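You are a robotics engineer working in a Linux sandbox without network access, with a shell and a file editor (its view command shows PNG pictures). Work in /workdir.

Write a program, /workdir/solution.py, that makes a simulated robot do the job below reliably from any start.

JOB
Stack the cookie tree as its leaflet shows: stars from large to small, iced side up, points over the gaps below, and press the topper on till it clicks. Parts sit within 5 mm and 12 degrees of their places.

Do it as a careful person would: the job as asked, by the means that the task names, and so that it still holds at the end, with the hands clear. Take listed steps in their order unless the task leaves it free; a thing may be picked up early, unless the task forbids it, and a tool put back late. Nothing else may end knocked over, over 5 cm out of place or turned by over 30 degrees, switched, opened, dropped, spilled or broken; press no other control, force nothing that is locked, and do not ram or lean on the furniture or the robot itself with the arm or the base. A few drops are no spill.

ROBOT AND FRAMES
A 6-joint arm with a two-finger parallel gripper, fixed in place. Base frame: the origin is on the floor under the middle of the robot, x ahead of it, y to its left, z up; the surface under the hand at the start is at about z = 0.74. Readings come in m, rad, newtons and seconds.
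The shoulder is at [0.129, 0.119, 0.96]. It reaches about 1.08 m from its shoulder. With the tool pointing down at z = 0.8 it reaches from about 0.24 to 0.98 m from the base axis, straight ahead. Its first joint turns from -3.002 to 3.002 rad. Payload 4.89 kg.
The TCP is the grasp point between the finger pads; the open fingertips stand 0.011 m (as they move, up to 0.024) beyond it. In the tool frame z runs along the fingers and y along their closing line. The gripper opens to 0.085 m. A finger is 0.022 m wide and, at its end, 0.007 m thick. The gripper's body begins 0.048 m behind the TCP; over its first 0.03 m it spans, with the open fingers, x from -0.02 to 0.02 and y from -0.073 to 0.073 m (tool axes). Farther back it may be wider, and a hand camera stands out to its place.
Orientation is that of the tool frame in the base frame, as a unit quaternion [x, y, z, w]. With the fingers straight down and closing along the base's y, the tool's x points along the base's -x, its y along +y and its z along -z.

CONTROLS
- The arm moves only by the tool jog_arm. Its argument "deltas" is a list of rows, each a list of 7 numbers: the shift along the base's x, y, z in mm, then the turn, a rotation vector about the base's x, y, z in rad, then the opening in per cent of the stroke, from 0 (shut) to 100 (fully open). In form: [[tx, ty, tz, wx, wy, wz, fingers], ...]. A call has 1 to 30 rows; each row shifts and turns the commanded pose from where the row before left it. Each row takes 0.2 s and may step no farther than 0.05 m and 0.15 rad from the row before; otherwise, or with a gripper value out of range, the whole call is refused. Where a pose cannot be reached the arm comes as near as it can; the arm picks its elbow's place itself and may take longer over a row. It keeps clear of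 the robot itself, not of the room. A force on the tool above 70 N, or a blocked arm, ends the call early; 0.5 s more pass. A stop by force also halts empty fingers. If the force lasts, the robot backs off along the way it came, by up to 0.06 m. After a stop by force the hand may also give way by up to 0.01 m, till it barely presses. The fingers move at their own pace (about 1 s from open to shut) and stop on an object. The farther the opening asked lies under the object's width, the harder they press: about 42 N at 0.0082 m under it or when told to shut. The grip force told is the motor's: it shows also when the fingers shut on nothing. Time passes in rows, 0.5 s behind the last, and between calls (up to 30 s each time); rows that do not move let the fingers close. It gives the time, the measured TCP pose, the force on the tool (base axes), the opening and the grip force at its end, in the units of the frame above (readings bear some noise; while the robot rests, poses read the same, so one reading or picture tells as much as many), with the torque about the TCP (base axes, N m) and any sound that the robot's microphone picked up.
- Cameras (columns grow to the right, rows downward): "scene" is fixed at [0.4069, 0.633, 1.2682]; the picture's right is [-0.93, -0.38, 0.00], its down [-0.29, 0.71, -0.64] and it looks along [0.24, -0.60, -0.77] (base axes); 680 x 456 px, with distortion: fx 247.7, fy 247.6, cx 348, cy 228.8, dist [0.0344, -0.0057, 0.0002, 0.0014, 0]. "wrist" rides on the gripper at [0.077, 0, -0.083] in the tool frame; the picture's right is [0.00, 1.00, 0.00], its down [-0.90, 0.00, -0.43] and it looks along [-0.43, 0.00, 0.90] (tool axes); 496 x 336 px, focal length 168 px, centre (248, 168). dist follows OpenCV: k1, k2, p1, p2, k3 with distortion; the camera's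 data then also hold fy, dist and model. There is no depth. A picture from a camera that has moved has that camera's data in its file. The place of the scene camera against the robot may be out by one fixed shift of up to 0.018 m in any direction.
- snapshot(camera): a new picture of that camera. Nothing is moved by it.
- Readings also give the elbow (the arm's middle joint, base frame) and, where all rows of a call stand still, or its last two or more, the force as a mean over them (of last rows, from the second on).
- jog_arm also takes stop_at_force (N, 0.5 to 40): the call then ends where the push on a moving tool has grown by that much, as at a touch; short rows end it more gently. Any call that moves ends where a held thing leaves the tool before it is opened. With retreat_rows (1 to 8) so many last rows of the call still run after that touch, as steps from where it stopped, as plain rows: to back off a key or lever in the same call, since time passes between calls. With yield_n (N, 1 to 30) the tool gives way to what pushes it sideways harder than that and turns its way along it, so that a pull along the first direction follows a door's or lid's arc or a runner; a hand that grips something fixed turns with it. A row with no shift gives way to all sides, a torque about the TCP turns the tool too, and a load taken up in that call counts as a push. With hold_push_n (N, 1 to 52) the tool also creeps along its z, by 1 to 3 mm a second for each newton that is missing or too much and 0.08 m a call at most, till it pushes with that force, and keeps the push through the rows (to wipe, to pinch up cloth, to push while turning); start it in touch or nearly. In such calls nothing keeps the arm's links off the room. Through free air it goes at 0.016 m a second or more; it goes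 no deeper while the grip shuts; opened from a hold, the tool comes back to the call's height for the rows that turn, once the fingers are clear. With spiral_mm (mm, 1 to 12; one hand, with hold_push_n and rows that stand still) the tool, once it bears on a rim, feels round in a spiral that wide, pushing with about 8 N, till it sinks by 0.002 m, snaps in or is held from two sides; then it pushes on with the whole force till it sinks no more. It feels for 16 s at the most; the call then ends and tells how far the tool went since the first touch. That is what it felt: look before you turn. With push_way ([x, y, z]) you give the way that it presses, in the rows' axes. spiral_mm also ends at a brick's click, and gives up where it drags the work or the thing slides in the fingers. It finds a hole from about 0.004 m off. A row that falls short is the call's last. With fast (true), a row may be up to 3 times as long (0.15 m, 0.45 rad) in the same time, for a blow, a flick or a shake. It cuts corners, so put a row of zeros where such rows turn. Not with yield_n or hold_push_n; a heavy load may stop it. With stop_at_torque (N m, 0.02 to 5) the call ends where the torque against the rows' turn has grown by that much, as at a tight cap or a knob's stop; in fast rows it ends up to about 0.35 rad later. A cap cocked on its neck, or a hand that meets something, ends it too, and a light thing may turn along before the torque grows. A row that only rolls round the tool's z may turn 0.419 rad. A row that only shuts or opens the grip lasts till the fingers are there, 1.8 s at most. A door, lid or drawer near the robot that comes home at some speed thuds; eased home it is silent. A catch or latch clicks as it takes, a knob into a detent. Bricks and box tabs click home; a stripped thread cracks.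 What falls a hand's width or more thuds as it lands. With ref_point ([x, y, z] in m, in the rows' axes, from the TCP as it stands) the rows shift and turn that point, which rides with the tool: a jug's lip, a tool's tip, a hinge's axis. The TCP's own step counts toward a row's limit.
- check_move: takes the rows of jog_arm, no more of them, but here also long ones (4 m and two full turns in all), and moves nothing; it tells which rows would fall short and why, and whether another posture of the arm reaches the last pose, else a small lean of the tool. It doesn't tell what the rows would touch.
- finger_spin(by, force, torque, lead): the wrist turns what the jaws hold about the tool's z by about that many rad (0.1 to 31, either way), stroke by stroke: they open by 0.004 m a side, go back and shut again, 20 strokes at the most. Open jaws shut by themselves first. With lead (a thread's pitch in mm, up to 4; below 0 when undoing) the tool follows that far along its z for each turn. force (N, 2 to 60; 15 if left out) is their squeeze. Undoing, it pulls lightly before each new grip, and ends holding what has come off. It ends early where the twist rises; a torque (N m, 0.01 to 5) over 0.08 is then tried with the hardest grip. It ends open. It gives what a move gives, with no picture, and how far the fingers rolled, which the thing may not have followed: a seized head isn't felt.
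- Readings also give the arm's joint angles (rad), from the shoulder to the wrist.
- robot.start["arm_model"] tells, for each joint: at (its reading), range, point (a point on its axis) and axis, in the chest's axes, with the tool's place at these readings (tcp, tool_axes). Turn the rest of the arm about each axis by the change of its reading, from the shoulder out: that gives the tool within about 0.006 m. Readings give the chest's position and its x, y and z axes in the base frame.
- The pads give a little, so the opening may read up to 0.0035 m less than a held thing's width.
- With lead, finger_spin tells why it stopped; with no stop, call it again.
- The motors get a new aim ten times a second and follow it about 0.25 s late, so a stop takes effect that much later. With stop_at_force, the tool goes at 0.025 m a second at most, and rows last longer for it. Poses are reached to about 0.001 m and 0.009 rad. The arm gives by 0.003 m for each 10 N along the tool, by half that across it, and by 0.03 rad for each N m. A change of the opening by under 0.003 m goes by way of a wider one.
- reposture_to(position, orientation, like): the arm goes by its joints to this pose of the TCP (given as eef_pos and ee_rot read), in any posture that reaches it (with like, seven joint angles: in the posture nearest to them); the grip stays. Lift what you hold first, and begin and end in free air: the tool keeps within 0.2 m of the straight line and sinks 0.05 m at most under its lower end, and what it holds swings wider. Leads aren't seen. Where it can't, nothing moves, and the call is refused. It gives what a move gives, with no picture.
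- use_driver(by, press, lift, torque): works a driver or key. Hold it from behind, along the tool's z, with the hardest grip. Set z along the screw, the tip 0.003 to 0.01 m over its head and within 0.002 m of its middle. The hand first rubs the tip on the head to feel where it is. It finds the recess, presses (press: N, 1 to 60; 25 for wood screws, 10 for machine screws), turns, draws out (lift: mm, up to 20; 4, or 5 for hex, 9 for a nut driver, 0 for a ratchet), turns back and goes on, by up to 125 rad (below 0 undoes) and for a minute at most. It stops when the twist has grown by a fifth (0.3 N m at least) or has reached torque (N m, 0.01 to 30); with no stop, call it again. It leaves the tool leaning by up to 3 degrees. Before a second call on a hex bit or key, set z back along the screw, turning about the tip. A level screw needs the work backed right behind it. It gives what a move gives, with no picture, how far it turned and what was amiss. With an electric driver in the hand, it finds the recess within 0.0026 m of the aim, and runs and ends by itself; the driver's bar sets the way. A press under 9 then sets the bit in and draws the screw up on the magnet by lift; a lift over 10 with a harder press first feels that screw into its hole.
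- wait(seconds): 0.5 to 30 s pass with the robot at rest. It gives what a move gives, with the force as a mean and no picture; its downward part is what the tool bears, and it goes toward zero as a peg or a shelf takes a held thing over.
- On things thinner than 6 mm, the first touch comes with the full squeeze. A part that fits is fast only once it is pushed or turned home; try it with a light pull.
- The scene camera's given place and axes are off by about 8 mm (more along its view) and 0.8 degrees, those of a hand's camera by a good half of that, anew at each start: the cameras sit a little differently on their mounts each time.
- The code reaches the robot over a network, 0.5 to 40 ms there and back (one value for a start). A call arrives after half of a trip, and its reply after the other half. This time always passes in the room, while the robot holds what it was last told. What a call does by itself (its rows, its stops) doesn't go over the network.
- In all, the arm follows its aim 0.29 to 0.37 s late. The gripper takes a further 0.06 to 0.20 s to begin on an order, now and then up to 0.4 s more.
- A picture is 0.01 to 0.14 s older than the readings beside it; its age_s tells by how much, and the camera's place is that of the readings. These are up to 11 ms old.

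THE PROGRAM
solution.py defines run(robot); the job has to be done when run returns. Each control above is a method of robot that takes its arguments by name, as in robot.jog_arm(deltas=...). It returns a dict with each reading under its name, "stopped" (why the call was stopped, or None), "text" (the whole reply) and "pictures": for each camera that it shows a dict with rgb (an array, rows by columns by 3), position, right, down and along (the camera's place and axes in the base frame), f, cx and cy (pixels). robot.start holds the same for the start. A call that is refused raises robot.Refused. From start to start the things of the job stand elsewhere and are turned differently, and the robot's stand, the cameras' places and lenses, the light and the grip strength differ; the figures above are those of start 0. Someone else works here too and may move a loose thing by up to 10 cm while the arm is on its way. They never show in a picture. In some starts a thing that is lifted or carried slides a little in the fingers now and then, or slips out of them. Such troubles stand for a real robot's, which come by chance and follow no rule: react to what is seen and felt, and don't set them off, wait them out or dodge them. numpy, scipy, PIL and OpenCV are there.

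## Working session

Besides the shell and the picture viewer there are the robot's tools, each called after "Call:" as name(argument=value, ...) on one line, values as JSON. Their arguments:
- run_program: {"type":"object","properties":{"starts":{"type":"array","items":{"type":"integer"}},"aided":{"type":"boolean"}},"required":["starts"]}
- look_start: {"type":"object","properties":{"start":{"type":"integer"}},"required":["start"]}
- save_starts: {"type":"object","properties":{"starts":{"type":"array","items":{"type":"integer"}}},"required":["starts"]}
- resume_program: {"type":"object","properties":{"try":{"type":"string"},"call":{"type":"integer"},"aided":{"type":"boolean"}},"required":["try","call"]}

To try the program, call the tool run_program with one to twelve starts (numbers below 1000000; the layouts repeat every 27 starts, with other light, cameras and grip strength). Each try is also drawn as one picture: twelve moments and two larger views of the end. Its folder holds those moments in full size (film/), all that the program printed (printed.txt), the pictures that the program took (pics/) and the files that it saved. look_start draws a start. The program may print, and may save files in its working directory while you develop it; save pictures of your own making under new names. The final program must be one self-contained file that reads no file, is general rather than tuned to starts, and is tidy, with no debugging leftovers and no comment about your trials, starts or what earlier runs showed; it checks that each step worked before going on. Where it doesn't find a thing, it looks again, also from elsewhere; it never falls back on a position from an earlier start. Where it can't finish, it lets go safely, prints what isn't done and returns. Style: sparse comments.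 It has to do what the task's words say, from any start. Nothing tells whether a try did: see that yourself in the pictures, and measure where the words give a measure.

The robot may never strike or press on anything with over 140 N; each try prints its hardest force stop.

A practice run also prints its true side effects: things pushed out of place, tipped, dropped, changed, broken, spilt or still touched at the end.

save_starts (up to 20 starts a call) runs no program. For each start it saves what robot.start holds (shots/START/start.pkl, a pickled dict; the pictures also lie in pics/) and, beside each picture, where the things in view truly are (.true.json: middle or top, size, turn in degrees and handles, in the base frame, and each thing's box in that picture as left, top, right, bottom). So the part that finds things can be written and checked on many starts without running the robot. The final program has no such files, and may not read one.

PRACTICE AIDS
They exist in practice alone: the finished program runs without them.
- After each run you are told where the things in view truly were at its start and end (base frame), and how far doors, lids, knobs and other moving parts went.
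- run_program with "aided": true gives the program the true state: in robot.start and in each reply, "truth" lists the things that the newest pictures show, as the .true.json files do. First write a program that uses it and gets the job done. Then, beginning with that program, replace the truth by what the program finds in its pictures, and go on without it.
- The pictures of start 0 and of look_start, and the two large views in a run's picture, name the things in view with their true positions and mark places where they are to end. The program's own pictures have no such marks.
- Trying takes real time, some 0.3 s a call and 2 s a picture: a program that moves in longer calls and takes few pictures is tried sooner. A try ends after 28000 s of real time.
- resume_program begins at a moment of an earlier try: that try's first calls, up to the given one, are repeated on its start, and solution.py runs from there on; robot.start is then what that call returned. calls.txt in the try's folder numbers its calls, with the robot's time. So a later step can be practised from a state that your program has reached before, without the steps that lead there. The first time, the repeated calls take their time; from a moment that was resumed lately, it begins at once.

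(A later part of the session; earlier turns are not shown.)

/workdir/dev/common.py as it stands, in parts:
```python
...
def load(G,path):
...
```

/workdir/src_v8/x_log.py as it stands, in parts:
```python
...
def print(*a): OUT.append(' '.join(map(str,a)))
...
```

```bash
cd /workdir; cat src/h_job.py
```

```text
# ---------------------------------------------------------------- the table

class Bench:
    """Keeps track of what is where, by looking with the wrist camera."""

    def __init__(self, robot):
        self.robot, self.arm = robot, Arm(robot)
        self.eye = Eye(robot.start["pictures"]["wrist"])
        self.surface = np.full(GRID.shape[:2], TABLE, np.float32)
        self.ground = self.surface + 0.05
        self.leaflet = self.area = self.astray = self.stand = self.held = None
        self.parts, self.tree, self.sightings = [], [], []

    @property
    def wanted(self):
        return ORDER[len(self.tree)]

    def space(self, apart_from=None):
        return Space(self.ground, [part for part in self.parts + self.tree if part is not apart_from], self.stand)

    def go(self, *goals, opening=None):
        """Go to the first of these poses to which there is a free way."""
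        arm, space = self.arm, self.space()
        opening = arm.opening if opening is None else opening
        if opening < arm.opening:
            arm.grip(opening)
        arm.target = pose(arm.tool[:3, 3], arm.target[:3, :3])
        for goal in goals:
            way = space.route(arm.target, goal, arm.width, self.held)
            if way:
                arm.follow(way + [goal])
                if opening > arm.opening:
                    arm.grip(opening)
                return
        raise NoWay("there is no free way for the hand")

    def look(self):
        picture = self.robot.snapshot(camera="wrist")["pictures"]["wrist"]
        load = self.held and Thing(self.held.shape, self.arm.tool @ self.held.frame)
        return View(self.eye, picture, self.arm.tool, self.arm.width, load)

    def look_at(self, point, heading, tilt):
        """A picture from about this side with the fingertips over the point, in a list."""
        changes = itertools.product(range(-60, 61, 20), (-15, 0, 15, 30), (0, 0.03, 0.06, 0.1), (0, 0.04, 0.1))
        changes = sorted(changes, key=lambda c: abs(c[0]) + abs(c[1]) + 700 * c[2] + 900 * c[3])
        goals = np.array([pose(point - back * level(heading + turn) + rise * UP, aim(heading + turn, tilt + lean))
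                          for turn, lean, back, rise in changes])
        free = self.space().free(goals, self.arm.width if self.held else STROKE, self.held, 0.006, 0.006)
        try:
            self.go(*goals[free][:4], opening=None if self.held else STROKE)
        except NoWay:
            return []
        return [self.look()]

    def look_over(self, part, heading):
        return self.look_at(np.append(part.middle[:2], part.points[:, 2].max() + 0.05), heading, 15)

    def uncovered(self, views, height=TABLE):
        """The views without the rod and the tree, as far as it stands over this height."""
        over = [part for part in self.tree if part.middle[2] > height]
        return [view.without([self.stand, *over]) for view in views]

    def move_stand(self, frame):
        shift = frame[:3, 3] - (self.stand.frame[:3, 3] if self.stand else 0)
        self.stand = Thing(STAND, pose(frame[:3, 3]))
        for part in self.tree:
            part.frame = shifted(part.frame, shift)

    def find_stand(self):
        for x, y, heading in ((0.55, 0.15, 0), (0.5, -0.15, 0), (0.45, 0.4, 0), (0.7, 0.15, 30)):
            self.go(pose((x, y, 1.1), aim(heading, 0)), opening=None if self.held else STROKE)
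            stand = find_stand([self.look().without([])], self.bare_stand())
            if stand:
                return self.move_stand(stand.frame)
        raise GiveUp("the stand was not found")

    def bare_stand(self):
        return stand_shape(sum(part.shape.height for part in self.tree))

    def fit_stand(self, views):
        return fit_around(Thing(self.bare_stand(), self.stand.frame), [view.without(self.tree[1::2]) for view in views])

    def confirm_stand(self, views):
        stand = self.fit_stand(views)
        if stand.match < 0.42:
            raise Setback("the stand is not where it was")
        self.move_stand(stand.frame)

    def calibrate_on_stand(self, views):
        top = self.stand.frame[:3, 3] + (ROD_TOP + 0.04) * UP
        for turn, tilt in ((-60, 25), (0, 35), (0, 0), (60, 20)):
            views += self.look_at(top - 0.02 * level(bearing(top) + turn), bearing(top) + turn, tilt)
        self.eye.align(views)
        self.stand = fit_around(self.stand, views)
        calibrate(self.eye, [(self.stand, views, FLAT)], np.repeat((12, 8, 5, 3, 2, 1), 4))
        edges, matches = equations(self.stand, views, 1)[2].T
        if matches[edges > 100].min(initial=1) < 0.2:
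            self.eye.seat = np.eye(4)
            raise Setback("the stand was moved")
        self.eye.keen = np.clip(matches[-4:].mean() / 0.58, 0.55, 1)

    def survey(self, shift=(0, 0), views=()):
        """Look over the whole table and list the loose parts anew."""
        views = list(views)
        for ahead, aside, heading in ((-0.15, 0.36, 0), (0.11, 0.32, 35), (0.1, 0.08, 0), (0.11, -0.3, -30),
                                      (-0.15, -0.38, -20), (-0.17, -0.14, 0), (-0.17, 0.12, 0)):
            views += self.look_at(self.stand.frame[:3, 3] + [ahead + shift[0], aside + shift[1], 0.25], heading, 0)
        if not self.sightings:
            self.calibrate_on_stand(views)
            self.map_table(self.uncovered(views))
        clear, before = self.uncovered(views), self.parts
        self.parts = find_parts(clear, self.surface, self.area & ~around(self.stand.middle, 0.02), self.tree)
        if not self.sightings:
            self.sightings = [(copy.copy(self.stand), views, FLAT)]
            self.sightings += [self.sighting(part, best_views(clear, part.middle, 6)) for part in self.parts]
            calibrate(self.eye, self.sightings, np.repeat((2, 1), 4))
            self.move_stand(self.sightings[0][0].frame)
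            self.mark_middle()
        self.sort_out(before)
        self.find_fallen(views)
        self.sort_out(before)
        self.mark_clutter(clear)

    def sighting(self, part, views):
        """The part, laid level if it lies flat on the table, with these views and its slack in them."""
        spot = np.append(part.frame[:2, 3], self.surface[cell_of(part.middle)])
        if lean_of(part.frame) < 3 and abs(part.frame[2, 3] - spot[2]) < 0.0035:
            level_part = Thing(part.shape, pose(spot, spin("z", yaw_of(part.frame))))
            return fit(level_part, views, FLAT, (3, 2, 1)), views, FLAT
        return copy.copy(part), views, FREE

    def sort_out(self, before):
        """Keep no more parts of a shape than there can be."""
        def trust(part):
            seen_before = any(old.shape is part.shape and apart(old.frame, part.frame) < 0.01 for old in before)
            return part.match + 0.3 * seen_before

        missing = self.loose_shapes()
        parts, self.parts = sorted(self.parts, key=trust, reverse=True), []
        for part in parts:
            if part.shape in missing:
                missing.remove(part.shape)
                self.parts.append(part)

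    def loose_shapes(self):
        return ORDER[len(self.tree) + bool(self.held):]

    def find_fallen(self, views):
        """Look for rings and for the next part in odd places and poses, unless they were plainly seen."""
        shape = self.wanted
        if sum(part.shape is RING and part.match > 0.72 for part in self.parts) < self.loose_shapes().count(RING):
            stars = [part for part in self.tree[-1:] + self.parts if part.shape in STARS]
            supports = [(self.stand, TABLE + BASE_THICK)] + [(star, star.points[:, 2].max()) for star in stars]
            for support, top in supports:
                found = find_parts(self.uncovered(views, top), np.full_like(self.surface, top),
                                   around(support.middle, support.shape.radius + 0.005), self.parts + self.tree)
                self.parts += [part for part in found if part.shape is RING]
        if not (shape is RING or self.held or any(p.shape is shape and p.match > 0.42 for p in self.parts)):
            known = [self.stand] + self.tree + [part for part in self.parts if part.shape is not shape]
            guesses = find_tumbled(shape, views, self.area, known)
            nearest = best_views(self.uncovered(views, guesses[0].points[:, 2].min()), guesses[0].points, 5)
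            part = settle_on(guesses, nearest)
            if is_real(part, nearest):
                self.parts.append(part)

    def map_table(self, views):
        self.surface = find_surface(views)
        self.leaflet = find_leaflet(views, self.stand)
        ahead, aside = (GRID - self.stand.frame[:2, 3]).transpose(2, 0, 1)
        self.area = (self.leaflet <= TABLE) & (GRID[..., 0] > 0.26) & (ahead < 0.45) & (np.abs(aside) < 0.62)

    def mark_middle(self):
        """How far each place is from what surely is table: all between the stand, the boards and the stars."""
        borne = [thing.middle[:2] for thing in [self.stand] + self.parts if thing.shape not in (RING, TOPPER)]
        outside = np.ones(self.surface.shape, np.uint8)
        paint(outside, np.vstack([*borne, GRID[self.surface > TABLE]]), 0)
        self.astray = CELL * cv2.distanceTransform(outside, cv2.DIST_L2, 3)

    def mark_clutter(self, views):
        """Whatever else is coloured counts as an obstacle, and so do the outskirts of the table."""
        rgb, _ = chart(views, TABLE + 0.006, self.area)
        known = Space(self.surface, self.parts, self.stand).under(GRID, 0.016) > TABLE
        clutter = opened((np.abs(warmth(rgb)) > 0.13) & self.area & ~known, np.ones((2, 2), np.uint8))
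        outskirts = np.clip(1.2 * (np.abs(GRID[..., 1] - self.stand.frame[1, 3]) - 0.58), 0, 0.25)
        layers = [self.surface, self.leaflet, TABLE + 0.018 * clutter, TABLE + outskirts]
        self.ground = np.max(layers, axis=0).astype(np.float32)

    def confirm(self, part, views):
        """Refine a part from close by and look for newcomers around it; tells if it is still there."""
        clear = self.uncovered(views, part.points[:, 2].min())
        guesses = [part]
        if part.shape is TOPPER:
            guesses += topper_guesses(np.append(part.middle[:2], part.points[:, 2].min()))
        seen = settle_on(guesses, clear)
        if seen.shape in STARS:
            seen = size_and_side(seen, clear)
        there = is_real(seen, clear, 0.05)
        if there:
            seen, _, slack = self.sighting(seen, clear)
            if len(views) > 1 and len(self.sightings) < 24 and seen.match > 0.55:
                self.sightings.append((seen, clear, slack))
                calibrate(self.eye, self.sightings, (1, 1))
            part.shape, part.frame, part.match = seen.shape, seen.frame, seen.match
        else:
            self.parts.remove(part)
        near = self.area & around(part.middle, 0.11 if there else 0.2)
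        for new in find_parts(self.uncovered(views), self.surface, near, self.parts + self.tree):
            self.parts = [old for old in self.parts if old.shape is RING or old.shape is not new.shape or old is part]
            self.parts.append(new)
        return there


# ---------------------------------------------------------------- the job

GIVE = 1.2


def name_of(shape):
    return f"{2000 * shape.radius:.0f} mm star" if shape in STARS else shape.kind


class Builder(Bench):
    def __init__(self, robot):
        super().__init__(robot)
        self.grip = self.way_out = self.covered = None
        self.failed_picks, self.tries, self.misses, self.surplus = [], 0, 0, 0
        self.lost, self.unchecked = True, False
        self.turn = 90.0

    def seats(self, shape):
        """The frames in which the next part may sit on the tree."""
        height = BASE_THICK + sum(part.shape.height for part in self.tree)
        if shape is RING:
            yaws = range(0, 360, 15)
        elif shape is TOPPER:
            yaws = self.turn + np.array([-90, 90])
        else:
            yaws = self.turn + 30 * STARS.index(shape) + np.arange(0, 360, 60)
        return [pose(self.stand.frame[:3, 3] + height * UP, spin("z", yaw)) for yaw in yaws]

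    def plan(self, part):
        """The best Pick for a part; a direct one can take it onto the rod."""
        space, seats, mounts = self.space(part), self.seats(part.shape), {}
        picks = pick_options(space, part, self.failed_picks)
        if part.shape is RING and lean_of(part.frame) > 60:
            other = part.flipped()
            others = pick_options(space, other, self.failed_picks)
            if others and (not picks or others[0].cost < picks[0].cost):
                part.frame, picks = other.frame, [pick._replace(part=part) for pick in others]

        def mountable(grip):
            key = grip if part.shape is TOPPER else grip.style
            if key not in mounts:
                mounts[key] = mount_pose(space, seats, grip) is not None
            return mounts[key]

        direct = (pick._replace(direct=True) for pick in picks if pick.grip.firm and mountable(pick.grip))
        others = (pick._replace(cost=pick.cost + 10) for pick in picks)
        return next((pick for options in (direct, others) for pick in itertools.islice(options, 6)
                     if space.route(self.arm.target, shifted(pick.tool, HOVER * UP), pick.opening)), None)

    def choose(self, shape):
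        """The best Pick for a part of this shape; if there is none, look closer, then all over again.

        Rings near the stand go first, before the tree grows in their way.
        """
        def candidates():
            return [part for part in self.parts if part.shape is shape]

        def rank(pick):
            return np.searchsorted([BASE_RADIUS, 0.12], apart(pick.part.frame, self.stand.frame)), pick.cost

        def picks():
            return sorted(filter(None, map(self.plan, candidates())), key=rank)

        for shift in (None, (0, 0), (-0.06, 0.06), (0.04, -0.08)):
            if shift:
                self.survey(shift)
            if found := picks():
                return found[0]
            for part in candidates():
                views = [view for turn in (-40, 40) for view in self.look_over(part, bearing(part.middle) + turn)]
                if self.confirm(part, views) and (found := picks()):
                    return found[0]
            for part in candidates() if self.tries < 7 else []:
                self.push_clear(part)
            if self.tree and shift and self.at_tree(shape):
                self.covered = shape
                raise Setback(f"the tree is in the way of the {name_of(shape)}")
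        raise GiveUp(f"no {name_of(shape)} was found within reach")

    def at_tree(self, shape):
        return [part for part in self.parts if part.shape is shape and apart(part.frame, self.stand.frame) < 0.12]

    def push_clear(self, part):
        """Slide a part that is hemmed in out of its place, if need be with other loose parts ahead of it."""
        arm = self.arm
< truncated lines 300-369 >
...lower_to(self, height, **options):
        """Lower the held part till its lowest point is at this height or on something; tells how far it is off."""
        def to_go():
            return carry(self.arm.tool @ self.held.frame, self.held.shape.points)[:, 2].min() - height

        for short, step, force in ((0.006, 0.005, 6), (0, 0.002, 4)):
            if to_go() > short and self.arm.lower(to_go() - short, step, force, **options):
                break
        return to_go()

    def free_spots(self, radius):
        """Places on the table with room all round, the handiest first."""
        even = cv2.erode(self.surface, disc(radius + 0.012)) == self.surface
        usable = even & self.area & (self.astray < 0.05) & ~around(self.stand.middle, 0.18)
        space = self.space()
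        room = sum(space.under(GRID, radius + margin) == self.surface for margin in (0.01, 0.03, 0.05))
        reach = np.linalg.norm(GRID - SHOULDER[:2], axis=2)
        cost = (np.linalg.norm(GRID - self.arm.tool[:2, 3], axis=2) + 2 * np.abs(reach - 0.58)
                + 0.2 * (self.surface == TABLE))
        merit = usable * (room - cost / 2)
        return [(*GRID[cell], self.surface[cell]) for cell in peaks(merit, 0.1, 0.04, 30)]

    def set_aside(self):
        """Put the held part down upright, else leaning so that it topples upright, else as it lay."""
        space, shape, grip = self.space(), self.held.shape, self.grip
        foot = pose((shape.points @ level(grip.heading)).max() * level(grip.heading), spin("z", grip.heading))
        leans = (0,) if shape is TOPPER else (0, 25, 45, 55, 63)
        ways = [(np.eye(4), foot @ pose(rotation=spin("y", lean)) @ inverse(foot)) for lean in leans]
        ways.append((inverse(grip.face),) * 2)
        rise = max(0, 0.001 - grip.low)
        for (resting, leaning), spot in itertools.product(ways, self.free_spots(shape.radius)):
            frames = np.array([pose(spot, spin("z", yaw)) for yaw in range(0, 360, 15)])
            tools = pose((rise + 0.002) * UP) @ frames @ leaning @ inverse(self.held.frame)
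            free = tools[:, 2, 2] < -0.22
            free[free] = space.free(tools[free], grip.width + 0.012, margin=0.006)
            free[free] = space.free(pose(HOVER * UP) @ tools[free], self.arm.width, self.held, 0.01, 0.005)
            parts = [Thing(shape, frame @ resting) for frame in frames[free]]
            next_picks = [min((pick.cost for pick in pick_options(space, part, [])), default=9) for part in parts]
            for best in np.argsort(awkwardness(tools[free]) + next_picks)[:2]:
                with contextlib.suppress(NoWay):
                    self.go(shifted(tools[free][best], HOVER * UP))
                    self.way_out = self.arm.target
                    self.lower_to(spot[2] + rise)
                    self.let_go()
                    self.parts.append(parts[best])
                    return self.back_out()
        raise GiveUp(f"there is no free spot for the {name_of(shape)}")

    def check_load(self, view):
        """Find out how far the part has sunk or hinged in the fingers."""
        load, pivot = view.load, self.grip.pivot
        if len(edges_of(load, view)[0]) < 10:
            return

        def moved(six):
            return load.frame @ pivot @ twist(six) @ inverse(pivot)

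        slack, hinges = (HINGED, (0, 0.14, -0.14, -0.3)) if load.shape in STARS else (SINKING, (0,))
        guesses = [(0, 0, 0, 0, hinge, 0) for hinge in hinges] + [(0, 0, -0.005, 0, 0, 0)]
        seen = ranked(fit(Thing(load.shape, moved(six)), [view], slack, pivot=pivot) for six in guesses)[0]
        if seen.match < 0.25:
            raise Setback(f"the {name_of(load.shape)} has shifted in the fingers")
        change = difference(load.frame @ pivot, seen.frame @ pivot) * [0, 0, 1, 0, slack is HINGED, 1]
        self.held.frame = inverse(self.arm.tool) @ moved(change)

    def mount(self):
        """Carry the held part over the rod and down to its seat."""
        arm, shape = self.arm, self.held.shape
        seat = mount_pose(self.space(), self.seats(shape), self.grip)
        if seat is None:
            raise Setback("there is no room for the hand at the tree")

        def tool_at(height):
            search = 0.0005 * (self.misses % 6) * level(110 * self.misses)
            return pose(self.stand.frame[:3, 3] + search + height * UP, seat[:3, :3]) @ inverse(self.held.frame)

        self.go(tool_at(ROD_TOP + 0.025))
        view = self.look()
        stand = self.fit_stand([view])
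        if self.tries or stand.match < 0.45 or apart(stand.frame, self.stand.frame) > 0.002:
            over_rod = self.stand.frame[:3, 3] + (ROD_TOP + 0.05 + shape.height / 2) * UP
            self.lost = True
            self.confirm_stand([view] + self.look_at(over_rod, other_side(arm.tool), 20))
            self.lost = False
            self.go(tool_at(ROD_TOP + 0.025))
            view = self.look()
        self.check_load(view)
        self.way_out = tool_at(ROD_TOP + 0.025)
        arm.follow([tool_at(ROD_TOP + 0.006)], 0.01)
        arm.settle(tool_at(ROD_TOP + 0.006))
        if shape is TOPPER:
            self.press(seat[2, 3])
        else:
            self.thread(seat)
            if self.lower_to(seat[2, 3] - 0.0005, yield_n=GIVE) > 0.005:
                self.lost = True
                raise Setback(f"the {name_of(shape)} did not reach its seat")
        self.leave_rod()

    def thread(self, seat):
        """Get the part over the tip of the rod. A star that misses it hinges up without much force."""
        arm, shape = self.arm, self.held.shape
        barred = arm.lower(0.022, 0.001, 4, yield_n=GIVE)
        if shape in STARS and not barred:
            self.check_load(self.look())
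        part = arm.tool @ self.held.frame
        if barred or part[2, 3] > TABLE + ROD_TOP - 0.009:
            self.misses += 1
            raise Setback(f"the {name_of(shape)} did not go onto the rod")
        if lean_of(part) > 4:
            arm.follow([pose(part[:3, 3], seat[:3, :3]) @ inverse(self.held.frame)])

    def press(self, height):
        arm = self.arm
        arm.clicked = False
        for force in (4, 4, 4, 8, 14, 20):
            to_go = (arm.tool @ self.held.frame)[2, 3] - height
            if force > 4 and to_go > 0.006:
                break
            arm.lower(to_go + 0.001 + force / 3000, 0.001, force, yield_n=GIVE)
            if arm.clicked:
                return
        self.misses += 1
        raise Setback("the topper did not click")

    def leave_rod(self):
        self.let_go()
        self.way_out = shifted(self.arm.target, 0.02 * UP - 0.04 * self.arm.target[:3, 2])
        self.back_out()

    def find_on_rod(self, shape, views):
        """The next part as these views show it in its seat, or None."""
        seat = self.seats(shape)[0]
        yaws = {RING: [0], TOPPER: range(0, 180, 30)}.get(shape, range(0, 60, 10))
        rises = (0, 0.006) if shape is TOPPER else (0,)
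        part = ranked(fit(Thing(shape, seat @ pose(rise * UP, spin("z", yaw))), views, ON_ROD)
                      for yaw in yaws for rise in rises)[0]
        near = np.linalg.norm((part.frame - seat)[:3, 3]) < 0.005 + rises[-1]
        shows = ring_shows(seat, views) if shape is RING else shape is TOPPER or icing(part, views)[0] >= 0
        return part if near and shows and part.match > 0.33 else None

    def look_at_seat(self, shape):
        seat = self.seats(shape)[0][:3, 3]
        headings = bearing(seat) + np.array([-30, 30])
        return [view for heading in headings
                for view in self.look_at(seat - 0.05 * level(heading) + 0.07 * UP, heading, 20)]

    def accept(self, shape, views):
        """Count the next part as done if it is seen in its seat, after putting it right if need be."""
        part = self.find_on_rod(shape, views)
        if part is None:
            return False
        seat = min(self.seats(shape), key=lambda seat: np.linalg.norm(seat - part.frame))
        turn = wrap(yaw_of(seat) - yaw_of(part.frame))
        if shape is TOPPER and not self.arm.clicked:
            self.take_on_rod(shape, [pose((*seat[:2, 3], part.frame[2, 3]), spin("z", yaw_of(part.frame)))])
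            self.press(seat[2, 3])
        elif shape in STARS and abs(turn) > 4.5:
            frames = [seat @ pose(0.0005 * UP, spin("z", angle)) for angle in np.linspace(-turn, 0, 10)]
            self.take_on_rod(shape, frames)
            self.arm.send(np.array(frames) @ inverse(self.held.frame))
        else:
            self.tree.append(Thing(shape, seat))
            self.failed_picks, self.tries, self.misses, self.surplus = [], 0, 0, 0
            self.unchecked |= shape is STARS[-1]
            return True
        self.leave_rod()
        raise Setback(f"the {name_of(shape)} had to be put right")

    def take_on_rod(self, shape, frames):
        """Grip a part that sits on the rod in the first of these frames, with room to reach the last."""
        space, first = self.space(), frames[0]

        def rank(grip):
            tool = first @ grip.tool
            return not grip.firm, grip.cost + awkwardness([tool])[0] + repeats(tool, self.failed_picks)

        for grip in sorted((grip for grip in GRIPS[shape] if (first @ grip.tool)[2, 2] < -0.45), key=rank):
            if all(mount_pose(space, [frame], grip) is not None for frame in (first, frames[-1])):
                pick = Pick(0, Thing(shape, first), grip, first @ grip.tool, min(grip.width + 0.012, STROKE), True)
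                self.go(shifted(pick.tool, (TABLE + ROD_TOP + 0.03 - first[2, 3]) * UP), opening=pick.opening)
                self.failed_picks.append(pick.tool)
                return self.take(pick)
        raise GiveUp(f"the {name_of(shape)} could not be put right on the rod")

    def take_off(self, part):
        """Lift a part off the rod."""
        self.lost = True
        self.take_on_rod(part.shape, [part.frame])
        self.arm.send(line(self.arm.target, self.way_out, 0.006), yield_n=GIVE)
        self.back_out()
        self.lost = False

    def measured_tree(self, views):
        """The parts of the tree, with the stars turned as these views show them."""
        tree = list(self.tree)
        for k in reversed(range(1, len(tree), 2)):
            star, clear = tree[k], [view.without([self.stand] + tree[k + 1:]) for view in views]
            fits = [fit(Thing(star.shape, star.frame @ pose(rotation=spin("z", turn))), clear, TURNING, (3, 2, 1, 1))
                    for turn in range(0, 60, 10)]
            fits[0].match += 0.07
            tree[k] = Thing(star.shape, pose(star.frame[:3, 3], spin("z", yaw_of(ranked(fits)[0].frame))))
        return tree

    def check_tree(self):
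        """Tells how many parts must come off to reach a star that is wrongly turned."""
        self.lost = True
        views = self.look_at_seat(self.wanted)
        self.confirm_stand(views)
        self.lost = self.unchecked = False
        tree = self.measured_tree(views)
        doubtful = [new.middle for new, old in zip(tree, self.tree)
                    if abs(wrap(yaw_of(new.frame) - yaw_of(old.frame), 60)) > 5]
        if doubtful:
            for heading in bearing(doubtful[0]) + np.array([60, 15, -15, -60]):
                views += self.look_at(doubtful[0] - 0.07 * level(heading) + 0.07 * UP, heading, 15)
            tree = self.measured_tree(views)
        self.tree = tree
        turns = np.array([yaw_of(star.frame) - 30 * k - self.turn for k, star in enumerate(self.tree[1::2])])
        if abs(shift := wrap(turns[0], 60)) > 5:
            self.turn, turns = self.turn + shift, turns - shift
        wrong = np.maximum(np.abs(wrap(turns, 60)), np.abs(wrap(np.diff(turns, prepend=0), 60))) > 8
        return len(self.tree) - 2 * wrong.argmax() - 1 if wrong.any() else 0

    def take_stock(self):
        """Get to a known state with empty fingers, whatever happened before."""
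        if self.held and not self.arm.holding():
            self.held, self.lost = None, True
        self.back_out()
        if self.lost:
            self.find_stand()
            shape, views = self.wanted, []
            if self.sightings and not self.held:
                self.unchecked = True
                views = self.look_at_seat(shape)
                self.confirm_stand(views)
            if not (views and self.accept(shape, views)):
                self.survey(views=views)
            self.lost = False
        if self.held:
            self.set_aside()

    def uncover(self, shape):
        """Take the tree down, part by part, till a part of this shape at its foot can be picked up."""
        parts = self.at_tree(shape)
        if self.tree and parts and not any(map(self.plan, parts)):
            return self.take_off(self.tree.pop())
        self.covered, self.tries = None, 0
        self.fetch(shape)

    def add(self, shape):
        if self.fetch(shape):
            self.mount()
            self.lost = True
            self.lost = not self.accept(shape, [self.look()])

    def go_on(self):
        """Put the next part on the tree, or take one off that is in the way."""
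        shape = self.wanted
        if len(self.tree) > 1 and self.unchecked and not self.surplus and (shape is TOPPER or not self.tries):
            self.surplus = self.check_tree()
        stuck = [part for part in self.parts if apart(part.frame, self.stand.frame) < 0.008]
        if stuck:
            self.parts.remove(stuck[0])
            self.take_off(stuck[0])
        elif self.surplus:
            self.surplus -= 1
            self.take_off(self.tree.pop())
        elif self.covered:
            self.uncover(self.covered)
        else:
            self.add(shape)

    def build(self):
        for _ in range(150):
            done = len(self.tree)
            if done == len(ORDER):
                return
            if self.tries == 12:
                break
            try:
                self.take_stock()
                if len(self.tree) == done:
                    self.go_on()
            except Setback as why:
                print(f"Trying again: {why}.")
            self.tries += len(self.tree) == done
        raise GiveUp(f"the {name_of(self.wanted)} could not be put on")

    def withdraw(self):
        """Put down what is still held and take the hand away."""
        def empty_hand():
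            if self.held:
                self.set_aside()

        def rise():
            self.go(pose(self.arm.tool[:3, 3] * [0.85, 1, 0] + 1.1 * UP, aim(bearing(self.arm.tool[:3, 3]), 0)))

        for step in (self.back_out, empty_hand, rise):
            with contextlib.suppress(Setback, GiveUp, self.robot.Refused):
                step()


def run(robot):
    builder = Builder(robot)
    try:
        builder.build()
    except (GiveUp, robot.Refused) as why:
        left = ", ".join(name_of(shape) for shape in ORDER[len(builder.tree):])
        print(f"Not done: {why}. Not on the tree: {left}.")
    builder.withdraw()
```

```bash
cd /workdir; cat runs/041_start98/pics/051_wrist.json; cat > dev/t77.py <<'E'
import sys, glob, json, numpy as np, cv2
d, x, y = sys.argv[1], float(sys.argv[2]), float(sys.argv[3])
tiles=[]
for f in sorted(glob.glob(d+'/pics/*_wrist.png'), key=lambda f:int(f.split('/')[-1].split('_')[0])):
    j=json.load(open(f[:-4]+'.json'))
    p=np.array(j['position']); a=np.array(j['along']); r=np.array(j['right']); dn=np.array(j['down'])
    n=int(f.split('/')[-1].split('_')[0])
    z=min(0.78+0.17*n/1000, 0.94)
    v=np.array([x,y,z])-p
    if np.linalg.norm(v[:2])>0.13 or v@a<0.03 or p[2]>z+0.26: continue
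    u=j['f']*np.array([v@r,v@dn])/(v@a)+[j['cx'],j['cy']]
    im=cv2.imread(f)
    t=cv2.resize(cv2.getRectSubPix(im,(170,170),(float(u[0]),float(u[1]))),(200,200),interpolation=cv2.INTER_CUBIC)
    cv2.putText(t,str(n),(3,16),0,0.55,(0,255,255),2); tiles.append(t)
print(len(tiles))
while len(tiles)%9: tiles.append(np.zeros_like(tiles[0]))
cv2.imwrite('pics/s6.png',np.vstack([np.hstack(tiles[i:i+9]) for i in range(0,len(tiles),9)]))
E
python3 dev/t77.py runs/041_start98 0.70 0.24
```

```text
{"position": [0.5774, 0.2075, 1.0188], "right": [-0.2621, 0.965, 0.0037], "down": [0.3535, 0.0924, 0.9309], "along": [0.898, 0.2453, -0.3653], "f": 168.3, "cx": 248.0, "cy": 168.0, "age_s": 0.077}32
```

View /workdir/pics/s6.png

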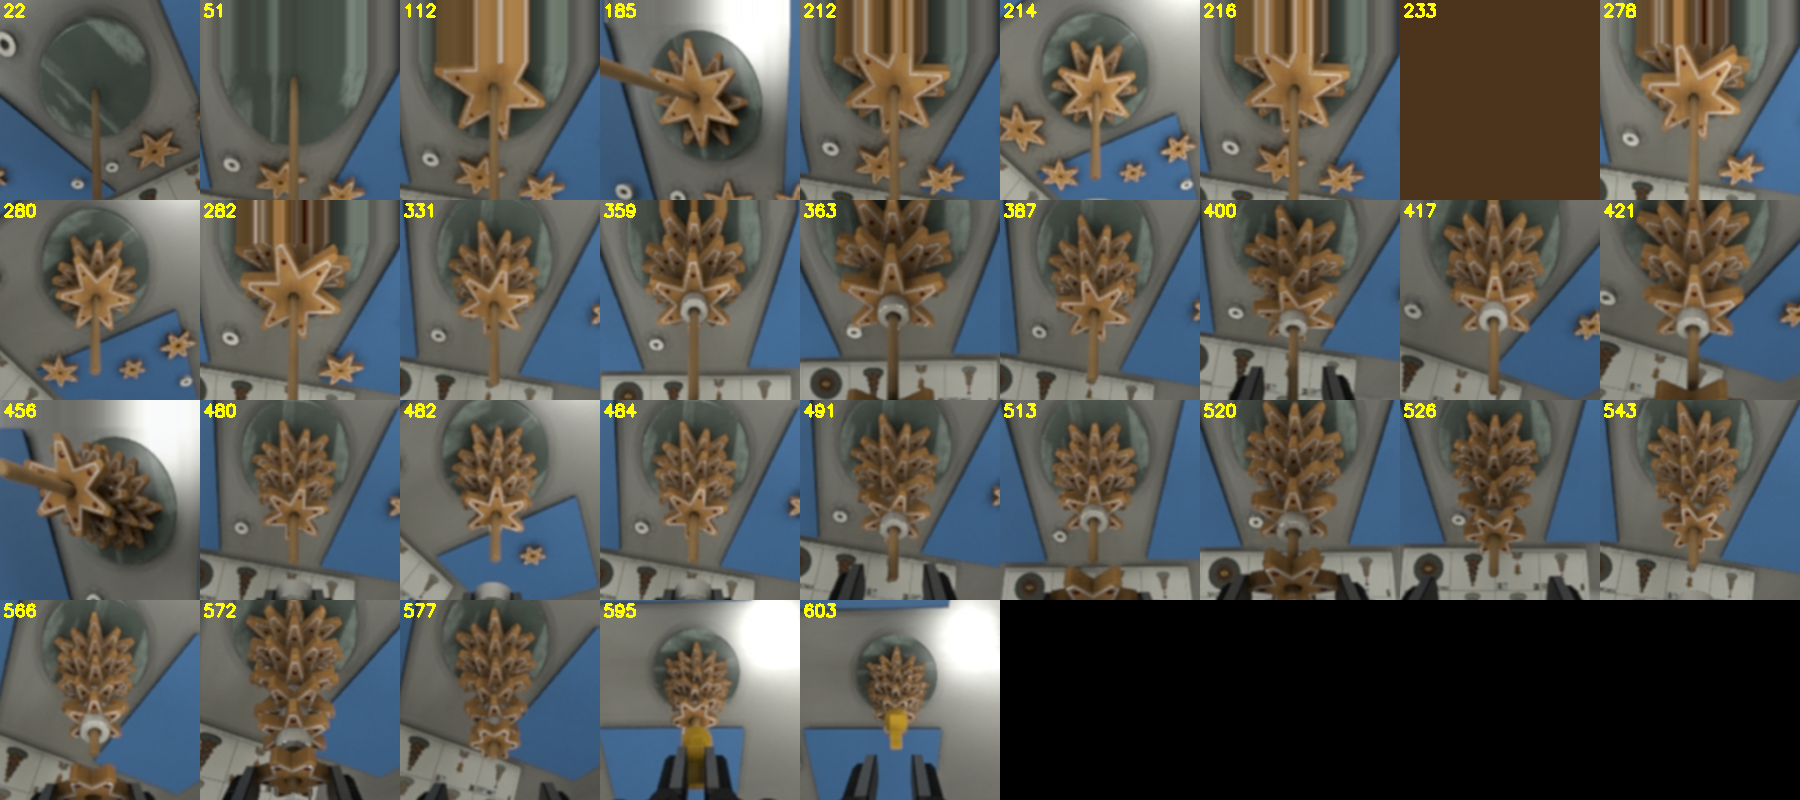

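```bash
cd /workdir; cat dev/t74.py dev/t76.py; cat dev/t75.py; ls dev | tr '\n' ' '; sed -n 296,372p src/h_job.py
```

```text
from common import *
import json,re
mods('a','b','c','d','e','f','g','h'); G=globals()
def pics(d):
    fs=sorted(glob.glob('/workdir/runs/%s/pics/*_wrist.json'%d),key=lambda f:int(re.search(r'pics/(\d+)_',f)[1])); out=[]
    for f in fs:
        j={k:np.array(v) if isinstance(v,list) else v for k,v in json.load(open(f)).items()}; j['rgb']=cv2.imread(f[:-4]+'png')[...,::-1].copy(); out.append(j)
    return out
def V(eye,p,w=STROKE):
    told=pose(p['position'],Rotation.from_matrix(np.c_[p['right'],p['down'],p['along']]).as_matrix())
    return View(eye,p,told@inverse(MOUNT),w)
def desc(t): return '%s(%.3f,%.3f,%.4f l%.0f q%.2f)'%(name_of(t.shape).replace(' mm star','s').replace('ring','r'),*t.middle,lean_of(t.frame),t.match)
def first(d):
    P=pics(d); eye=Eye(P[0])
    b=Builder.__new__(Builder); b.eye=eye; b.parts,b.tree,b.sightings=[],[],[]; b.held=b.stand=None
    b.surface=np.full(GRID.shape[:2],TABLE,np.float32)
    b.move_stand(find_stand([V(eye,P[1]).without([])],b.bare_stand()).frame)
    Q=list(P[2:13]); b.look_at=lambda *a:[V(eye,Q.pop(0))] if Q else []
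    b.survey(); return b,P
if __name__=='__main__':
    for d in sys.argv[1:]:
        b,P=first(d); print(d,'gain',b.eye.gain,'keen %.2f'%b.eye.keen,b.eye.seat[:3,3]*1e3,b.stand.frame[:2,3],'leaflet',(b.leaflet>TABLE).sum(),'boards',(b.surface>TABLE).sum())
        print(len(b.parts),' '.join(desc(p) for p in b.parts))
from t74 import *; import t74; globals().update({k:v for k,v in vars(t74).items() if k!='__name__'})
b,P=first('041_start97'); views=b.uncovered([V(b.eye,p) for p in P[2:13]]); T=[]
for xy in ((.688,.109),(.568,-.343),(.397,.073)):
    g=Thing(RING,pose((*xy,TABLE))); n=best_views(views,g.middle,4); t=settle_on([g],n); f=fit(g,n,FLAT)
    print(desc(t),desc(f),is_white(t,n),[ '%.2f'%fit(g,[v],FLAT).match for v in n]); r=[overlay(G,f,v,36,6,k) for v in n[:3] for k in (0,1)]; T.append(np.hstack(r+[r[0]*0]*(6-len(r))))
cv2.imwrite('/workdir/pics/s6.png',np.vstack(T)[...,::-1])
from t74 import *; import t74; globals().update({k:v for k,v in vars(t74).items() if k!='__name__'})
b,P=first('041_start97'); print('keen %.2f'%b.eye.keen,b.eye.seat[:3,3]*1e3,b.stand.frame[:2,3]); print(len(b.parts),' '.join(desc(p) for p in b.parts))
views=b.uncovered([V(b.eye,p) for p in P[2:13]])
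rgb,_=chart(views,TABLE+.012); im=u8(rgb/1.3)
m=(b.leaflet>TABLE)*1+(b.surface>TABLE)*2+(b.ground>TABLE+.015)*4
e=cv2.morphologyEx(m.astype(np.uint8),cv2.MORPH_GRADIENT,np.ones((2,2)))>0; im[e]=(255,0,0)
for p in b.parts:
    c=cell_of(p.middle); cv2.circle(im,(int(c[1]),int(c[0])),int(p.shape.radius/CELL)+2,(0,160,0),1)
cv2.imwrite('/workdir/pics/s6.png',cv2.resize(im[80:480,150:760],None,fx=2.2,fy=2.2)[::-1,::-1,::-1])
cal.pkl calls.py common.py dry.py sheet.py t1.py t10.py t11.py t12.py t13.py t14.py t15.py t16.py t17.py t18.py t19.py t2.py t20.py t21.py t22.py t23.py t24.py t25.py t26.py t3.py t30.py t31.py t32.py t33.py t34.py t35.py t36.py t37.py t38.py t39.py t4.py t40.py t41.py t42.py t43.py t44.py t45.py t46.py t47.py t48.py t49.py t5.py t50.py t51.py t52.py t53.py t54.py t55.py t56.py t57.py t58.py t59.py t6.py t60.py t61.py t62.py t63.py t64.py t65.py t66.py t67.py t68.py t69.py t7.py t70.py t71.py t72.py t73.py t74.py t75.py t76.py t77.py t8.py t9.py 
    def push_clear(self, part):
        """Slide a part that is hemmed in out of its place, if need be with other loose parts ahead of it."""
        arm = self.arm
        pushes = (push for others in (self.space(part), Space(self.ground, self.tree, self.stand))
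                  for push in push_options(self.space(), others, part, self.astray, 8 - 3 * self.tries))
        for start, shift, on_top in itertools.islice(pushes, 6):
            with contextlib.suppress(NoWay):
                self.go(shifted(start, HOVER * UP), opening=NARROW)
                self.way_out, self.lost = arm.target, True
                depth = part.points[:, 2].max() - part.middle[2] + 0.005
                barred = arm.lower(HOVER, 0.008, 6) or on_top and not arm.lower(depth, 0.002, 3)
                if not barred:
                    options = dict(hold_push_n=4, push_way=[0, 0, -1]) if on_top else dict(stop_at_force=6)
                    arm.send([arm.target] * 4 + list(line(arm.target, shifted(arm.target, shift), 0.004)), **options)
                    self.way_out = shifted(arm.target, HOVER * UP - 0.01 * unit(shift))
                raise Setback(f"the {name_of(part.shape)} had to be pushed clear")

    def fetch(self, shape):
        """Pick up a part of this shape; tells if the grip will do for the rod."""
        pick = self.choose(shape)
        part = pick.part
        views = self.look_over(part, other_side(pick.tool))
        try:
            for _ in range(4):
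                hover = shifted(pick.tool, HOVER * UP)
                roomy = self.space().free(hover, STROKE, None, 0.004, 0.002)[0]
                self.go(hover, opening=STROKE if roomy else pick.opening)
                views.append(self.look())
                if not self.confirm(part, views[-3:]) or part.shape is not shape:
                    raise Setback(f"the {name_of(shape)} is not where it was")
                better = self.plan(part)
                if better is None:
                    self.push_clear(part)
                    raise Setback(f"there is no room to grip the {name_of(shape)}")
                step, pick = difference(pick.tool, better.tool), better
                if np.linalg.norm(step[:3]) < 0.008 and np.linalg.norm(step[3:]) < 0.3:
                    break
            self.go(shifted(pick.tool, HOVER * UP), opening=pick.opening)
            self.take(pick)
        except Setback:
            self.failed_picks.append(pick.tool)
            raise
        self.parts.remove(part)
        self.back_out()
        return pick.direct

    def take(self, pick):
        """Go straight down and close the fingers on the part."""
        arm, grip, shape = self.arm, pick.grip, pick.part.shape
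        self.way_out = arm.target
        stopped = arm.lower(arm.target[2, 3] - pick.tool[2, 3] - 0.004, 0.01, 6)
        if not stopped:
            arm.settle(shifted(pick.tool, 0.004 * UP))
            stopped = arm.lower(0.004, 0.002, 6)
        if stopped and arm.tool[2, 3] > pick.tool[2, 3] + 0.002:
            raise Setback("the fingers met something on the way down")
        arm.grip(grip.width - 0.009)
        if not -0.0045 < arm.width - grip.width < 0.003:
            arm.grip(max(arm.width + 0.005, pick.opening))
            raise Setback(f"the fingers missed the {name_of(shape)}")
        self.held, self.grip = Thing(shape, inverse(grip.tool)), grip
        self.held.frame[[0, 2], 3] = (inverse(arm.tool) @ pick.part.frame)[[0, 2], 3]

    def back_out(self):
        if self.way_out is not None:
            self.arm.follow([self.way_out], 0.02)
            self.way_out = None

    def let_go(self):
        self.arm.grip(self.grip.width + 0.012)
        self.held = None

    def lower_to(self, height, **options):
        """Lower the held part till its lowest point is at this height or on something; tells how far it is off."""
        def to_go():
            return carry(self.arm.tool @ self.held.frame, self.held.shape.points)[:, 2].min() - height
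```

```bash
cd /workdir; cat src/x_log.py; cat build.sh; cat res.sh; cat src/x_resume.py; ls shots | wc -l; ls runs | wc -l; df -h /workdir | tail -1
```

```text
import pickle, time, traceback
LOG=[]; PICS=[]
_run=run
class Spy:
    def __init__(s,r): s.r=r; s.start=r.start; s.Refused=r.Refused; s.n=0; s.t=0; s.truth=None
    def jog_arm(s,**k):
        o=s.r.jog_arm(**k); s.n+=1; s.t=o['time_s']; s.last=o
        known=('time_s','eef_pos','ee_rot','contact_force','mean force','ft_torque','width','finger_force','joint angles','elbow','joints allow','chest')
        extra=[l.replace('the force on the tool changed by as much as was asked','touch').split('; the commanded')[0] for l in o['text'].split('\n') if not l.startswith(known)]
        LOG.append((s.n,k,{a:b for a,b in o.items() if a!='pictures'}))
        if extra or o['stopped']: print('   [%d] %s F%s w%.4f z%.4f'%(s.n,extra,o['contact_force'],o['width'],o['eef_pos'][2]))
        return o
    def snapshot(s,**k):
        o=s.r.snapshot(**k); s.n+=1; s.truth=o.get('truth')
        p=dict(o['pictures'][k['camera']]); p['rgb']=cv2.imencode('.png',p['rgb'])[1]
        PICS.append(dict(n=s.n,pic=p,truth=s.truth,reply={a:b for a,b in getattr(s,'last',s.start).items() if a not in('pictures','truth','arm_model')},stage=list(STAGE),
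            seat=B[0].eye.seat,held=B[0].held and (name_of(B[0].held.shape),B[0].held.frame),stand=B[0].stand and B[0].stand.frame,level=len(B[0].tree)))
        return o
    def __getattr__(s,a): return getattr(s.r,a)
STAGE=[]; B=[]; SPY=[]
def desc(t): return '%s(%.3f,%.3f,%.4f l%.0f q%.2f)'%(name_of(t.shape).replace(' mm star','s').replace('ring','r'),*t.frame[:3,3],lean_of(t.frame),t.match)
def hook(cls,name,after=None,before=None):
    f=getattr(cls,name)
    def g(self,*a,**k):
        STAGE.append(name)
        try:
            if before: before(self,*a,**k)
            r=f(self,*a,**k)
            if after: after(self,r,*a,**k)
            return r
        finally: STAGE.pop()
    setattr(cls,name,g)
OUT=[]
def print(*a): OUT.append(' '.join(map(str,a)))
def P(*a): print('[%d %.0fs]'%(SPY[0].n,SPY[0].t),*a)
_init=Bench.__init__
def init(self,robot): B.append(self); _init(self,robot)
Bench.__init__=init
hook(Bench,'survey',lambda s,r,*a,**k:P('survey',len(s.parts),' '.join(desc(t) for t in sorted(s.parts,key=lambda t:t.shape is not s.wanted)[:17 if not s.tree else 8])))
FIRST={}
def keep(s,r,*a,**k):
    if not FIRST: FIRST.update(parts=[(name_of(t.shape),t.frame.copy()) for t in s.parts],stand=s.stand.frame.copy(),ground=s.ground.copy(),surface=s.surface.copy(),area=s.area.copy(),leaflet=s.leaflet.copy(),tool=s.arm.tool.copy())
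hook(Bench,'survey',keep)
hook(Builder,'fetch',lambda s,r,sh:P('  fetched',r,'style','%d %.0f %.0f'%(s.grip.style[0],s.grip.style[1]*1000,s.grip.style[2]*1000),'ang',tool_angles(s.arm.tool).round(),'w %.4f'%s.arm.width,'off',((s.held.frame-inverse(s.grip.tool))[:3,3]*1000).round(1)))
def truly(t):
    L=[x for x in SPY[0].truth or [] if t.shape.kind in x['name'] and np.linalg.norm(x['centre']-t.middle)<.02]
    return ' '.join('TRUE d%s tilt %s size %.0f'%(((t.middle-x['centre'])*1e3).round(),x['tilt'],x['size'][0]*1e3) for x in L[:1])
hook(Builder,'take',None,lambda s,p:P('  take',desc(p.part),truly(p.part)))
hook(Builder,'add',None,lambda s,sh:P('ADD',len(s.tree),name_of(sh)))
hook(Builder,'set_aside',lambda s,r:P('  aside',desc(s.parts[-1])))
hook(Builder,'mount')
hook(Builder,'push_clear',None,lambda s,p:P('  PUSH?',desc(p)))
hook(Builder,'thread'); hook(Builder,'press'); hook(Builder,'take_stock')
FITS=[]
_fit0=fit
def fit(*a,**k):
    r=_fit0(*a,**k); FITS.append(r); del FITS[:-12]; return r
def loadinfo(s,r,v):
    d=difference(v.load.frame@s.grip.pivot,s.arm.tool@s.held.frame@s.grip.pivot)
    P('  load q%.2f'%max(t.match for t in FITS[-(5 if s.held.shape in STARS else 2):]),'up %.1f hinge %.1f yaw %.1f'%(d[2]*1e3,-np.degrees(d[4]),np.degrees(d[5])))
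hook(Builder,'check_load',loadinfo)
hook(Builder,'let_go',None,lambda s:P('  let go at',desc(Thing(s.held.shape,s.arm.tool@s.held.frame)),'F',s.arm.reply['contact_force'],'ang',tool_angles(s.arm.tool).round()))
def insp(s,r,sh,vs):
    t=ranked(FITS[-(1 if sh is RING else 12 if sh is TOPPER else 6):])[0]; q=t.match
    P('  inspect',r is not None,len(vs),desc(t),'q%.2f'%q,'dyaw %.1f'%wrap(yaw_of(t.frame)-yaw_of(s.seats(sh)[0]),60),'dz %.1f'%(1000*(t.frame[2,3]-s.seats(sh)[0][2,3])))
hook(Builder,'find_on_rod',insp)
hook(Builder,'take_on_rod',None,lambda s,t,a:P('  TURN' if 'take_off' not in STAGE else '  OFF',name_of(t)))
hook(Builder,'take_off')
def treeinfo(s,r):
    tr={int(round((.114-x['size'][0])/.01)):x['yaw'] for p in PICS[-2:] for x in p['truth'] or [] if 'star' in x['name'] and x['centre'][2]>.77}
    P('  tree surplus',r,'turn %.0f'%s.turn,' '.join('%.0f(%s)'%(wrap(yaw_of(t.frame)-30*k-s.turn,60),'%.0f'%wrap(tr[k]-30*k-s.turn,60) if k in tr else '?') for k,t in enumerate(s.tree[1::2])))
hook(Builder,'check_tree',treeinfo)
hook(Bench,'calibrate_on_stand',lambda s,r,v:P('keen %.2f'%s.eye.keen))
hook(Bench,'fit_stand',lambda s,r,v:P('  stand',len(v),'q%.2f'%r.match,((r.frame-s.stand.frame)[:2,3]*1e3).round(1)))
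STATES={}
def state(s):
    th=lambda t:t and (ORDER.index(t.shape),t.frame.copy())
    STATES[SPY[0].n]=dict(tree=[th(t) for t in s.tree],parts=[th(t) for t in s.parts],stand=s.stand and s.stand.frame.copy(),held=th(s.held),grip=s.held and GRIPS[s.held.shape].index(s.grip),
        way_out=s.way_out,target=s.arm.target,opening=s.arm.opening,lost=s.lost,tries=s.tries,seat=s.eye.seat.copy())
hook(Builder,'take_stock',None,state)
_fit=fit
def run(robot):
    spy=Spy(robot); SPY.append(spy)
    try: _run(spy)
    except Exception: print(traceback.format_exc())
    P('END',len(B[0].tree),'cpu %.0f'%time.process_time())
    for k in range(0,len(PICS),90): pickle.dump(PICS[k:k+90],open('P%02d.pkl'%(k//90),'wb'))
    flips={(round(x['size'][0]*1e3),x['tilt']) for p in PICS[-12:] for x in p['truth'] or [] if 'star' in x['name'] and x['centre'][2]>.77 and x['tilt']>8}
    OUT[-1]+=' tilted %s'%flips if flips else ''
    pickle.dump(dict(states=STATES,first=FIRST,log=LOG,pics=[],eye=(B[0].eye.gain,B[0].eye.offset,B[0].eye.seat,B[0].eye.keen),ground=B[0].ground,surface=B[0].surface),open('D.pkl','wb'))
    open('log.txt','w').write('\n'.join(OUT)+'\n')
    __import__('builtins').print('\n'.join([l[:200] for l in OUT if l.startswith(('Try','Not','Trace')) or 'TURN' in l][-5:]+OUT[-1:]))
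#!/bin/bash
cd /workdir; cat "${@/#/src/}" > solution.py; python3 -m py_compile solution.py
#!/bin/bash
cd /workdir; ./mk.sh x_log.py x_resume.py; sed -i "s/RUNNAME/$1/; s/CALLNO/$2/" solution.py


RES=('RUNNAME',CALLNO)
_init2=Builder.__init__
def init2(s,robot):
    D=pickle.load(open('/workdir/runs/%s/D.pkl'%RES[0],'rb')); st=D['states'][max(k for k in D['states'] if k<=RES[1])]
    robot.start=dict(robot.start); robot.start['pictures']=robot.r.snapshot(camera='wrist')['pictures']
    _init2(s,robot); T=lambda p:Thing(ORDER[p[0]],p[1].copy())
    s.eye.gain,s.eye.offset,s.eye.seat,s.eye.keen=D['eye']
    s.tree=[T(p) for p in st['tree']]; s.parts=[T(p) for p in st['parts']]; s.stand=Thing(STAND,st['stand'])
    s.surface,s.ground,s.area,s.leaflet=D['surface'],D['ground'],D['first']['area'],D['first']['leaflet']; s.sightings=[1]*30
    s.arm.opening=st['opening'] if st['held'] else min(robot.start['width'],STROKE)
    if st['held']: s.held=T(st['held']); s.grip=GRIPS[s.held.shape][st['grip']]
    keep=s.parts; s.parts=[Thing({name_of(q):q for q in ORDER}[n],f) for n,f in D['first']['parts']]; s.mark_middle(); s.parts=keep
    s.lost=st['lost']; s.way_out=st['way_out']
Builder.__init__=init2
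150
148
/dev/vda        252G  7.6G   74G  10% /
```

```bash
cd /workdir; ls runs/041_start97/pics | grep png | tr '\n' ' '; python3 - <<'E'
import cv2, glob, numpy as np
fs=sorted(glob.glob('runs/041_start97/pics/*_wrist.png'))
ims=[cv2.imread(f) for f in fs[:24]]
sel=[ims[k] for k in (1,2,5,6,7,8,9,10,13,14,15,16)]
cv2.imwrite('pics/s6.png',np.vstack([np.hstack(sel[i:i+4]) for i in range(0,12,4)]))
E
```

```text
000_scene.png 000_wrist.png 002_wrist.png 005_wrist.png 007_wrist.png 010_wrist.png 012_wrist.png 015_wrist.png 017_wrist.png 020_wrist.png 022_wrist.png 025_wrist.png 027_wrist.png 030_wrist.png 033_wrist.png 035_wrist.png 047_wrist.png 059_wrist.png 062_wrist.png 065_wrist.png 067_wrist.png 069_wrist.png 072_wrist.png 074_wrist.png 076_wrist.png 079_wrist.png 081_wrist.png 083_wrist.png 086_wrist.png 088_wrist.png 090_wrist.png 093_wrist.png 096_wrist.png 098_wrist.png 101_wrist.png 103_wrist.png 105_wrist.png 107_wrist.png 110_wrist.png 112_wrist.png 114_wrist.png 117_wrist.png 119_wrist.png 121_wrist.png 123_wrist.png 126_wrist.png 128_wrist.png 130_wrist.png 133_wrist.png 135_wrist.png 137_wrist.png 139_wrist.png 141_wrist.png 144_wrist.png 146_wrist.png 
```

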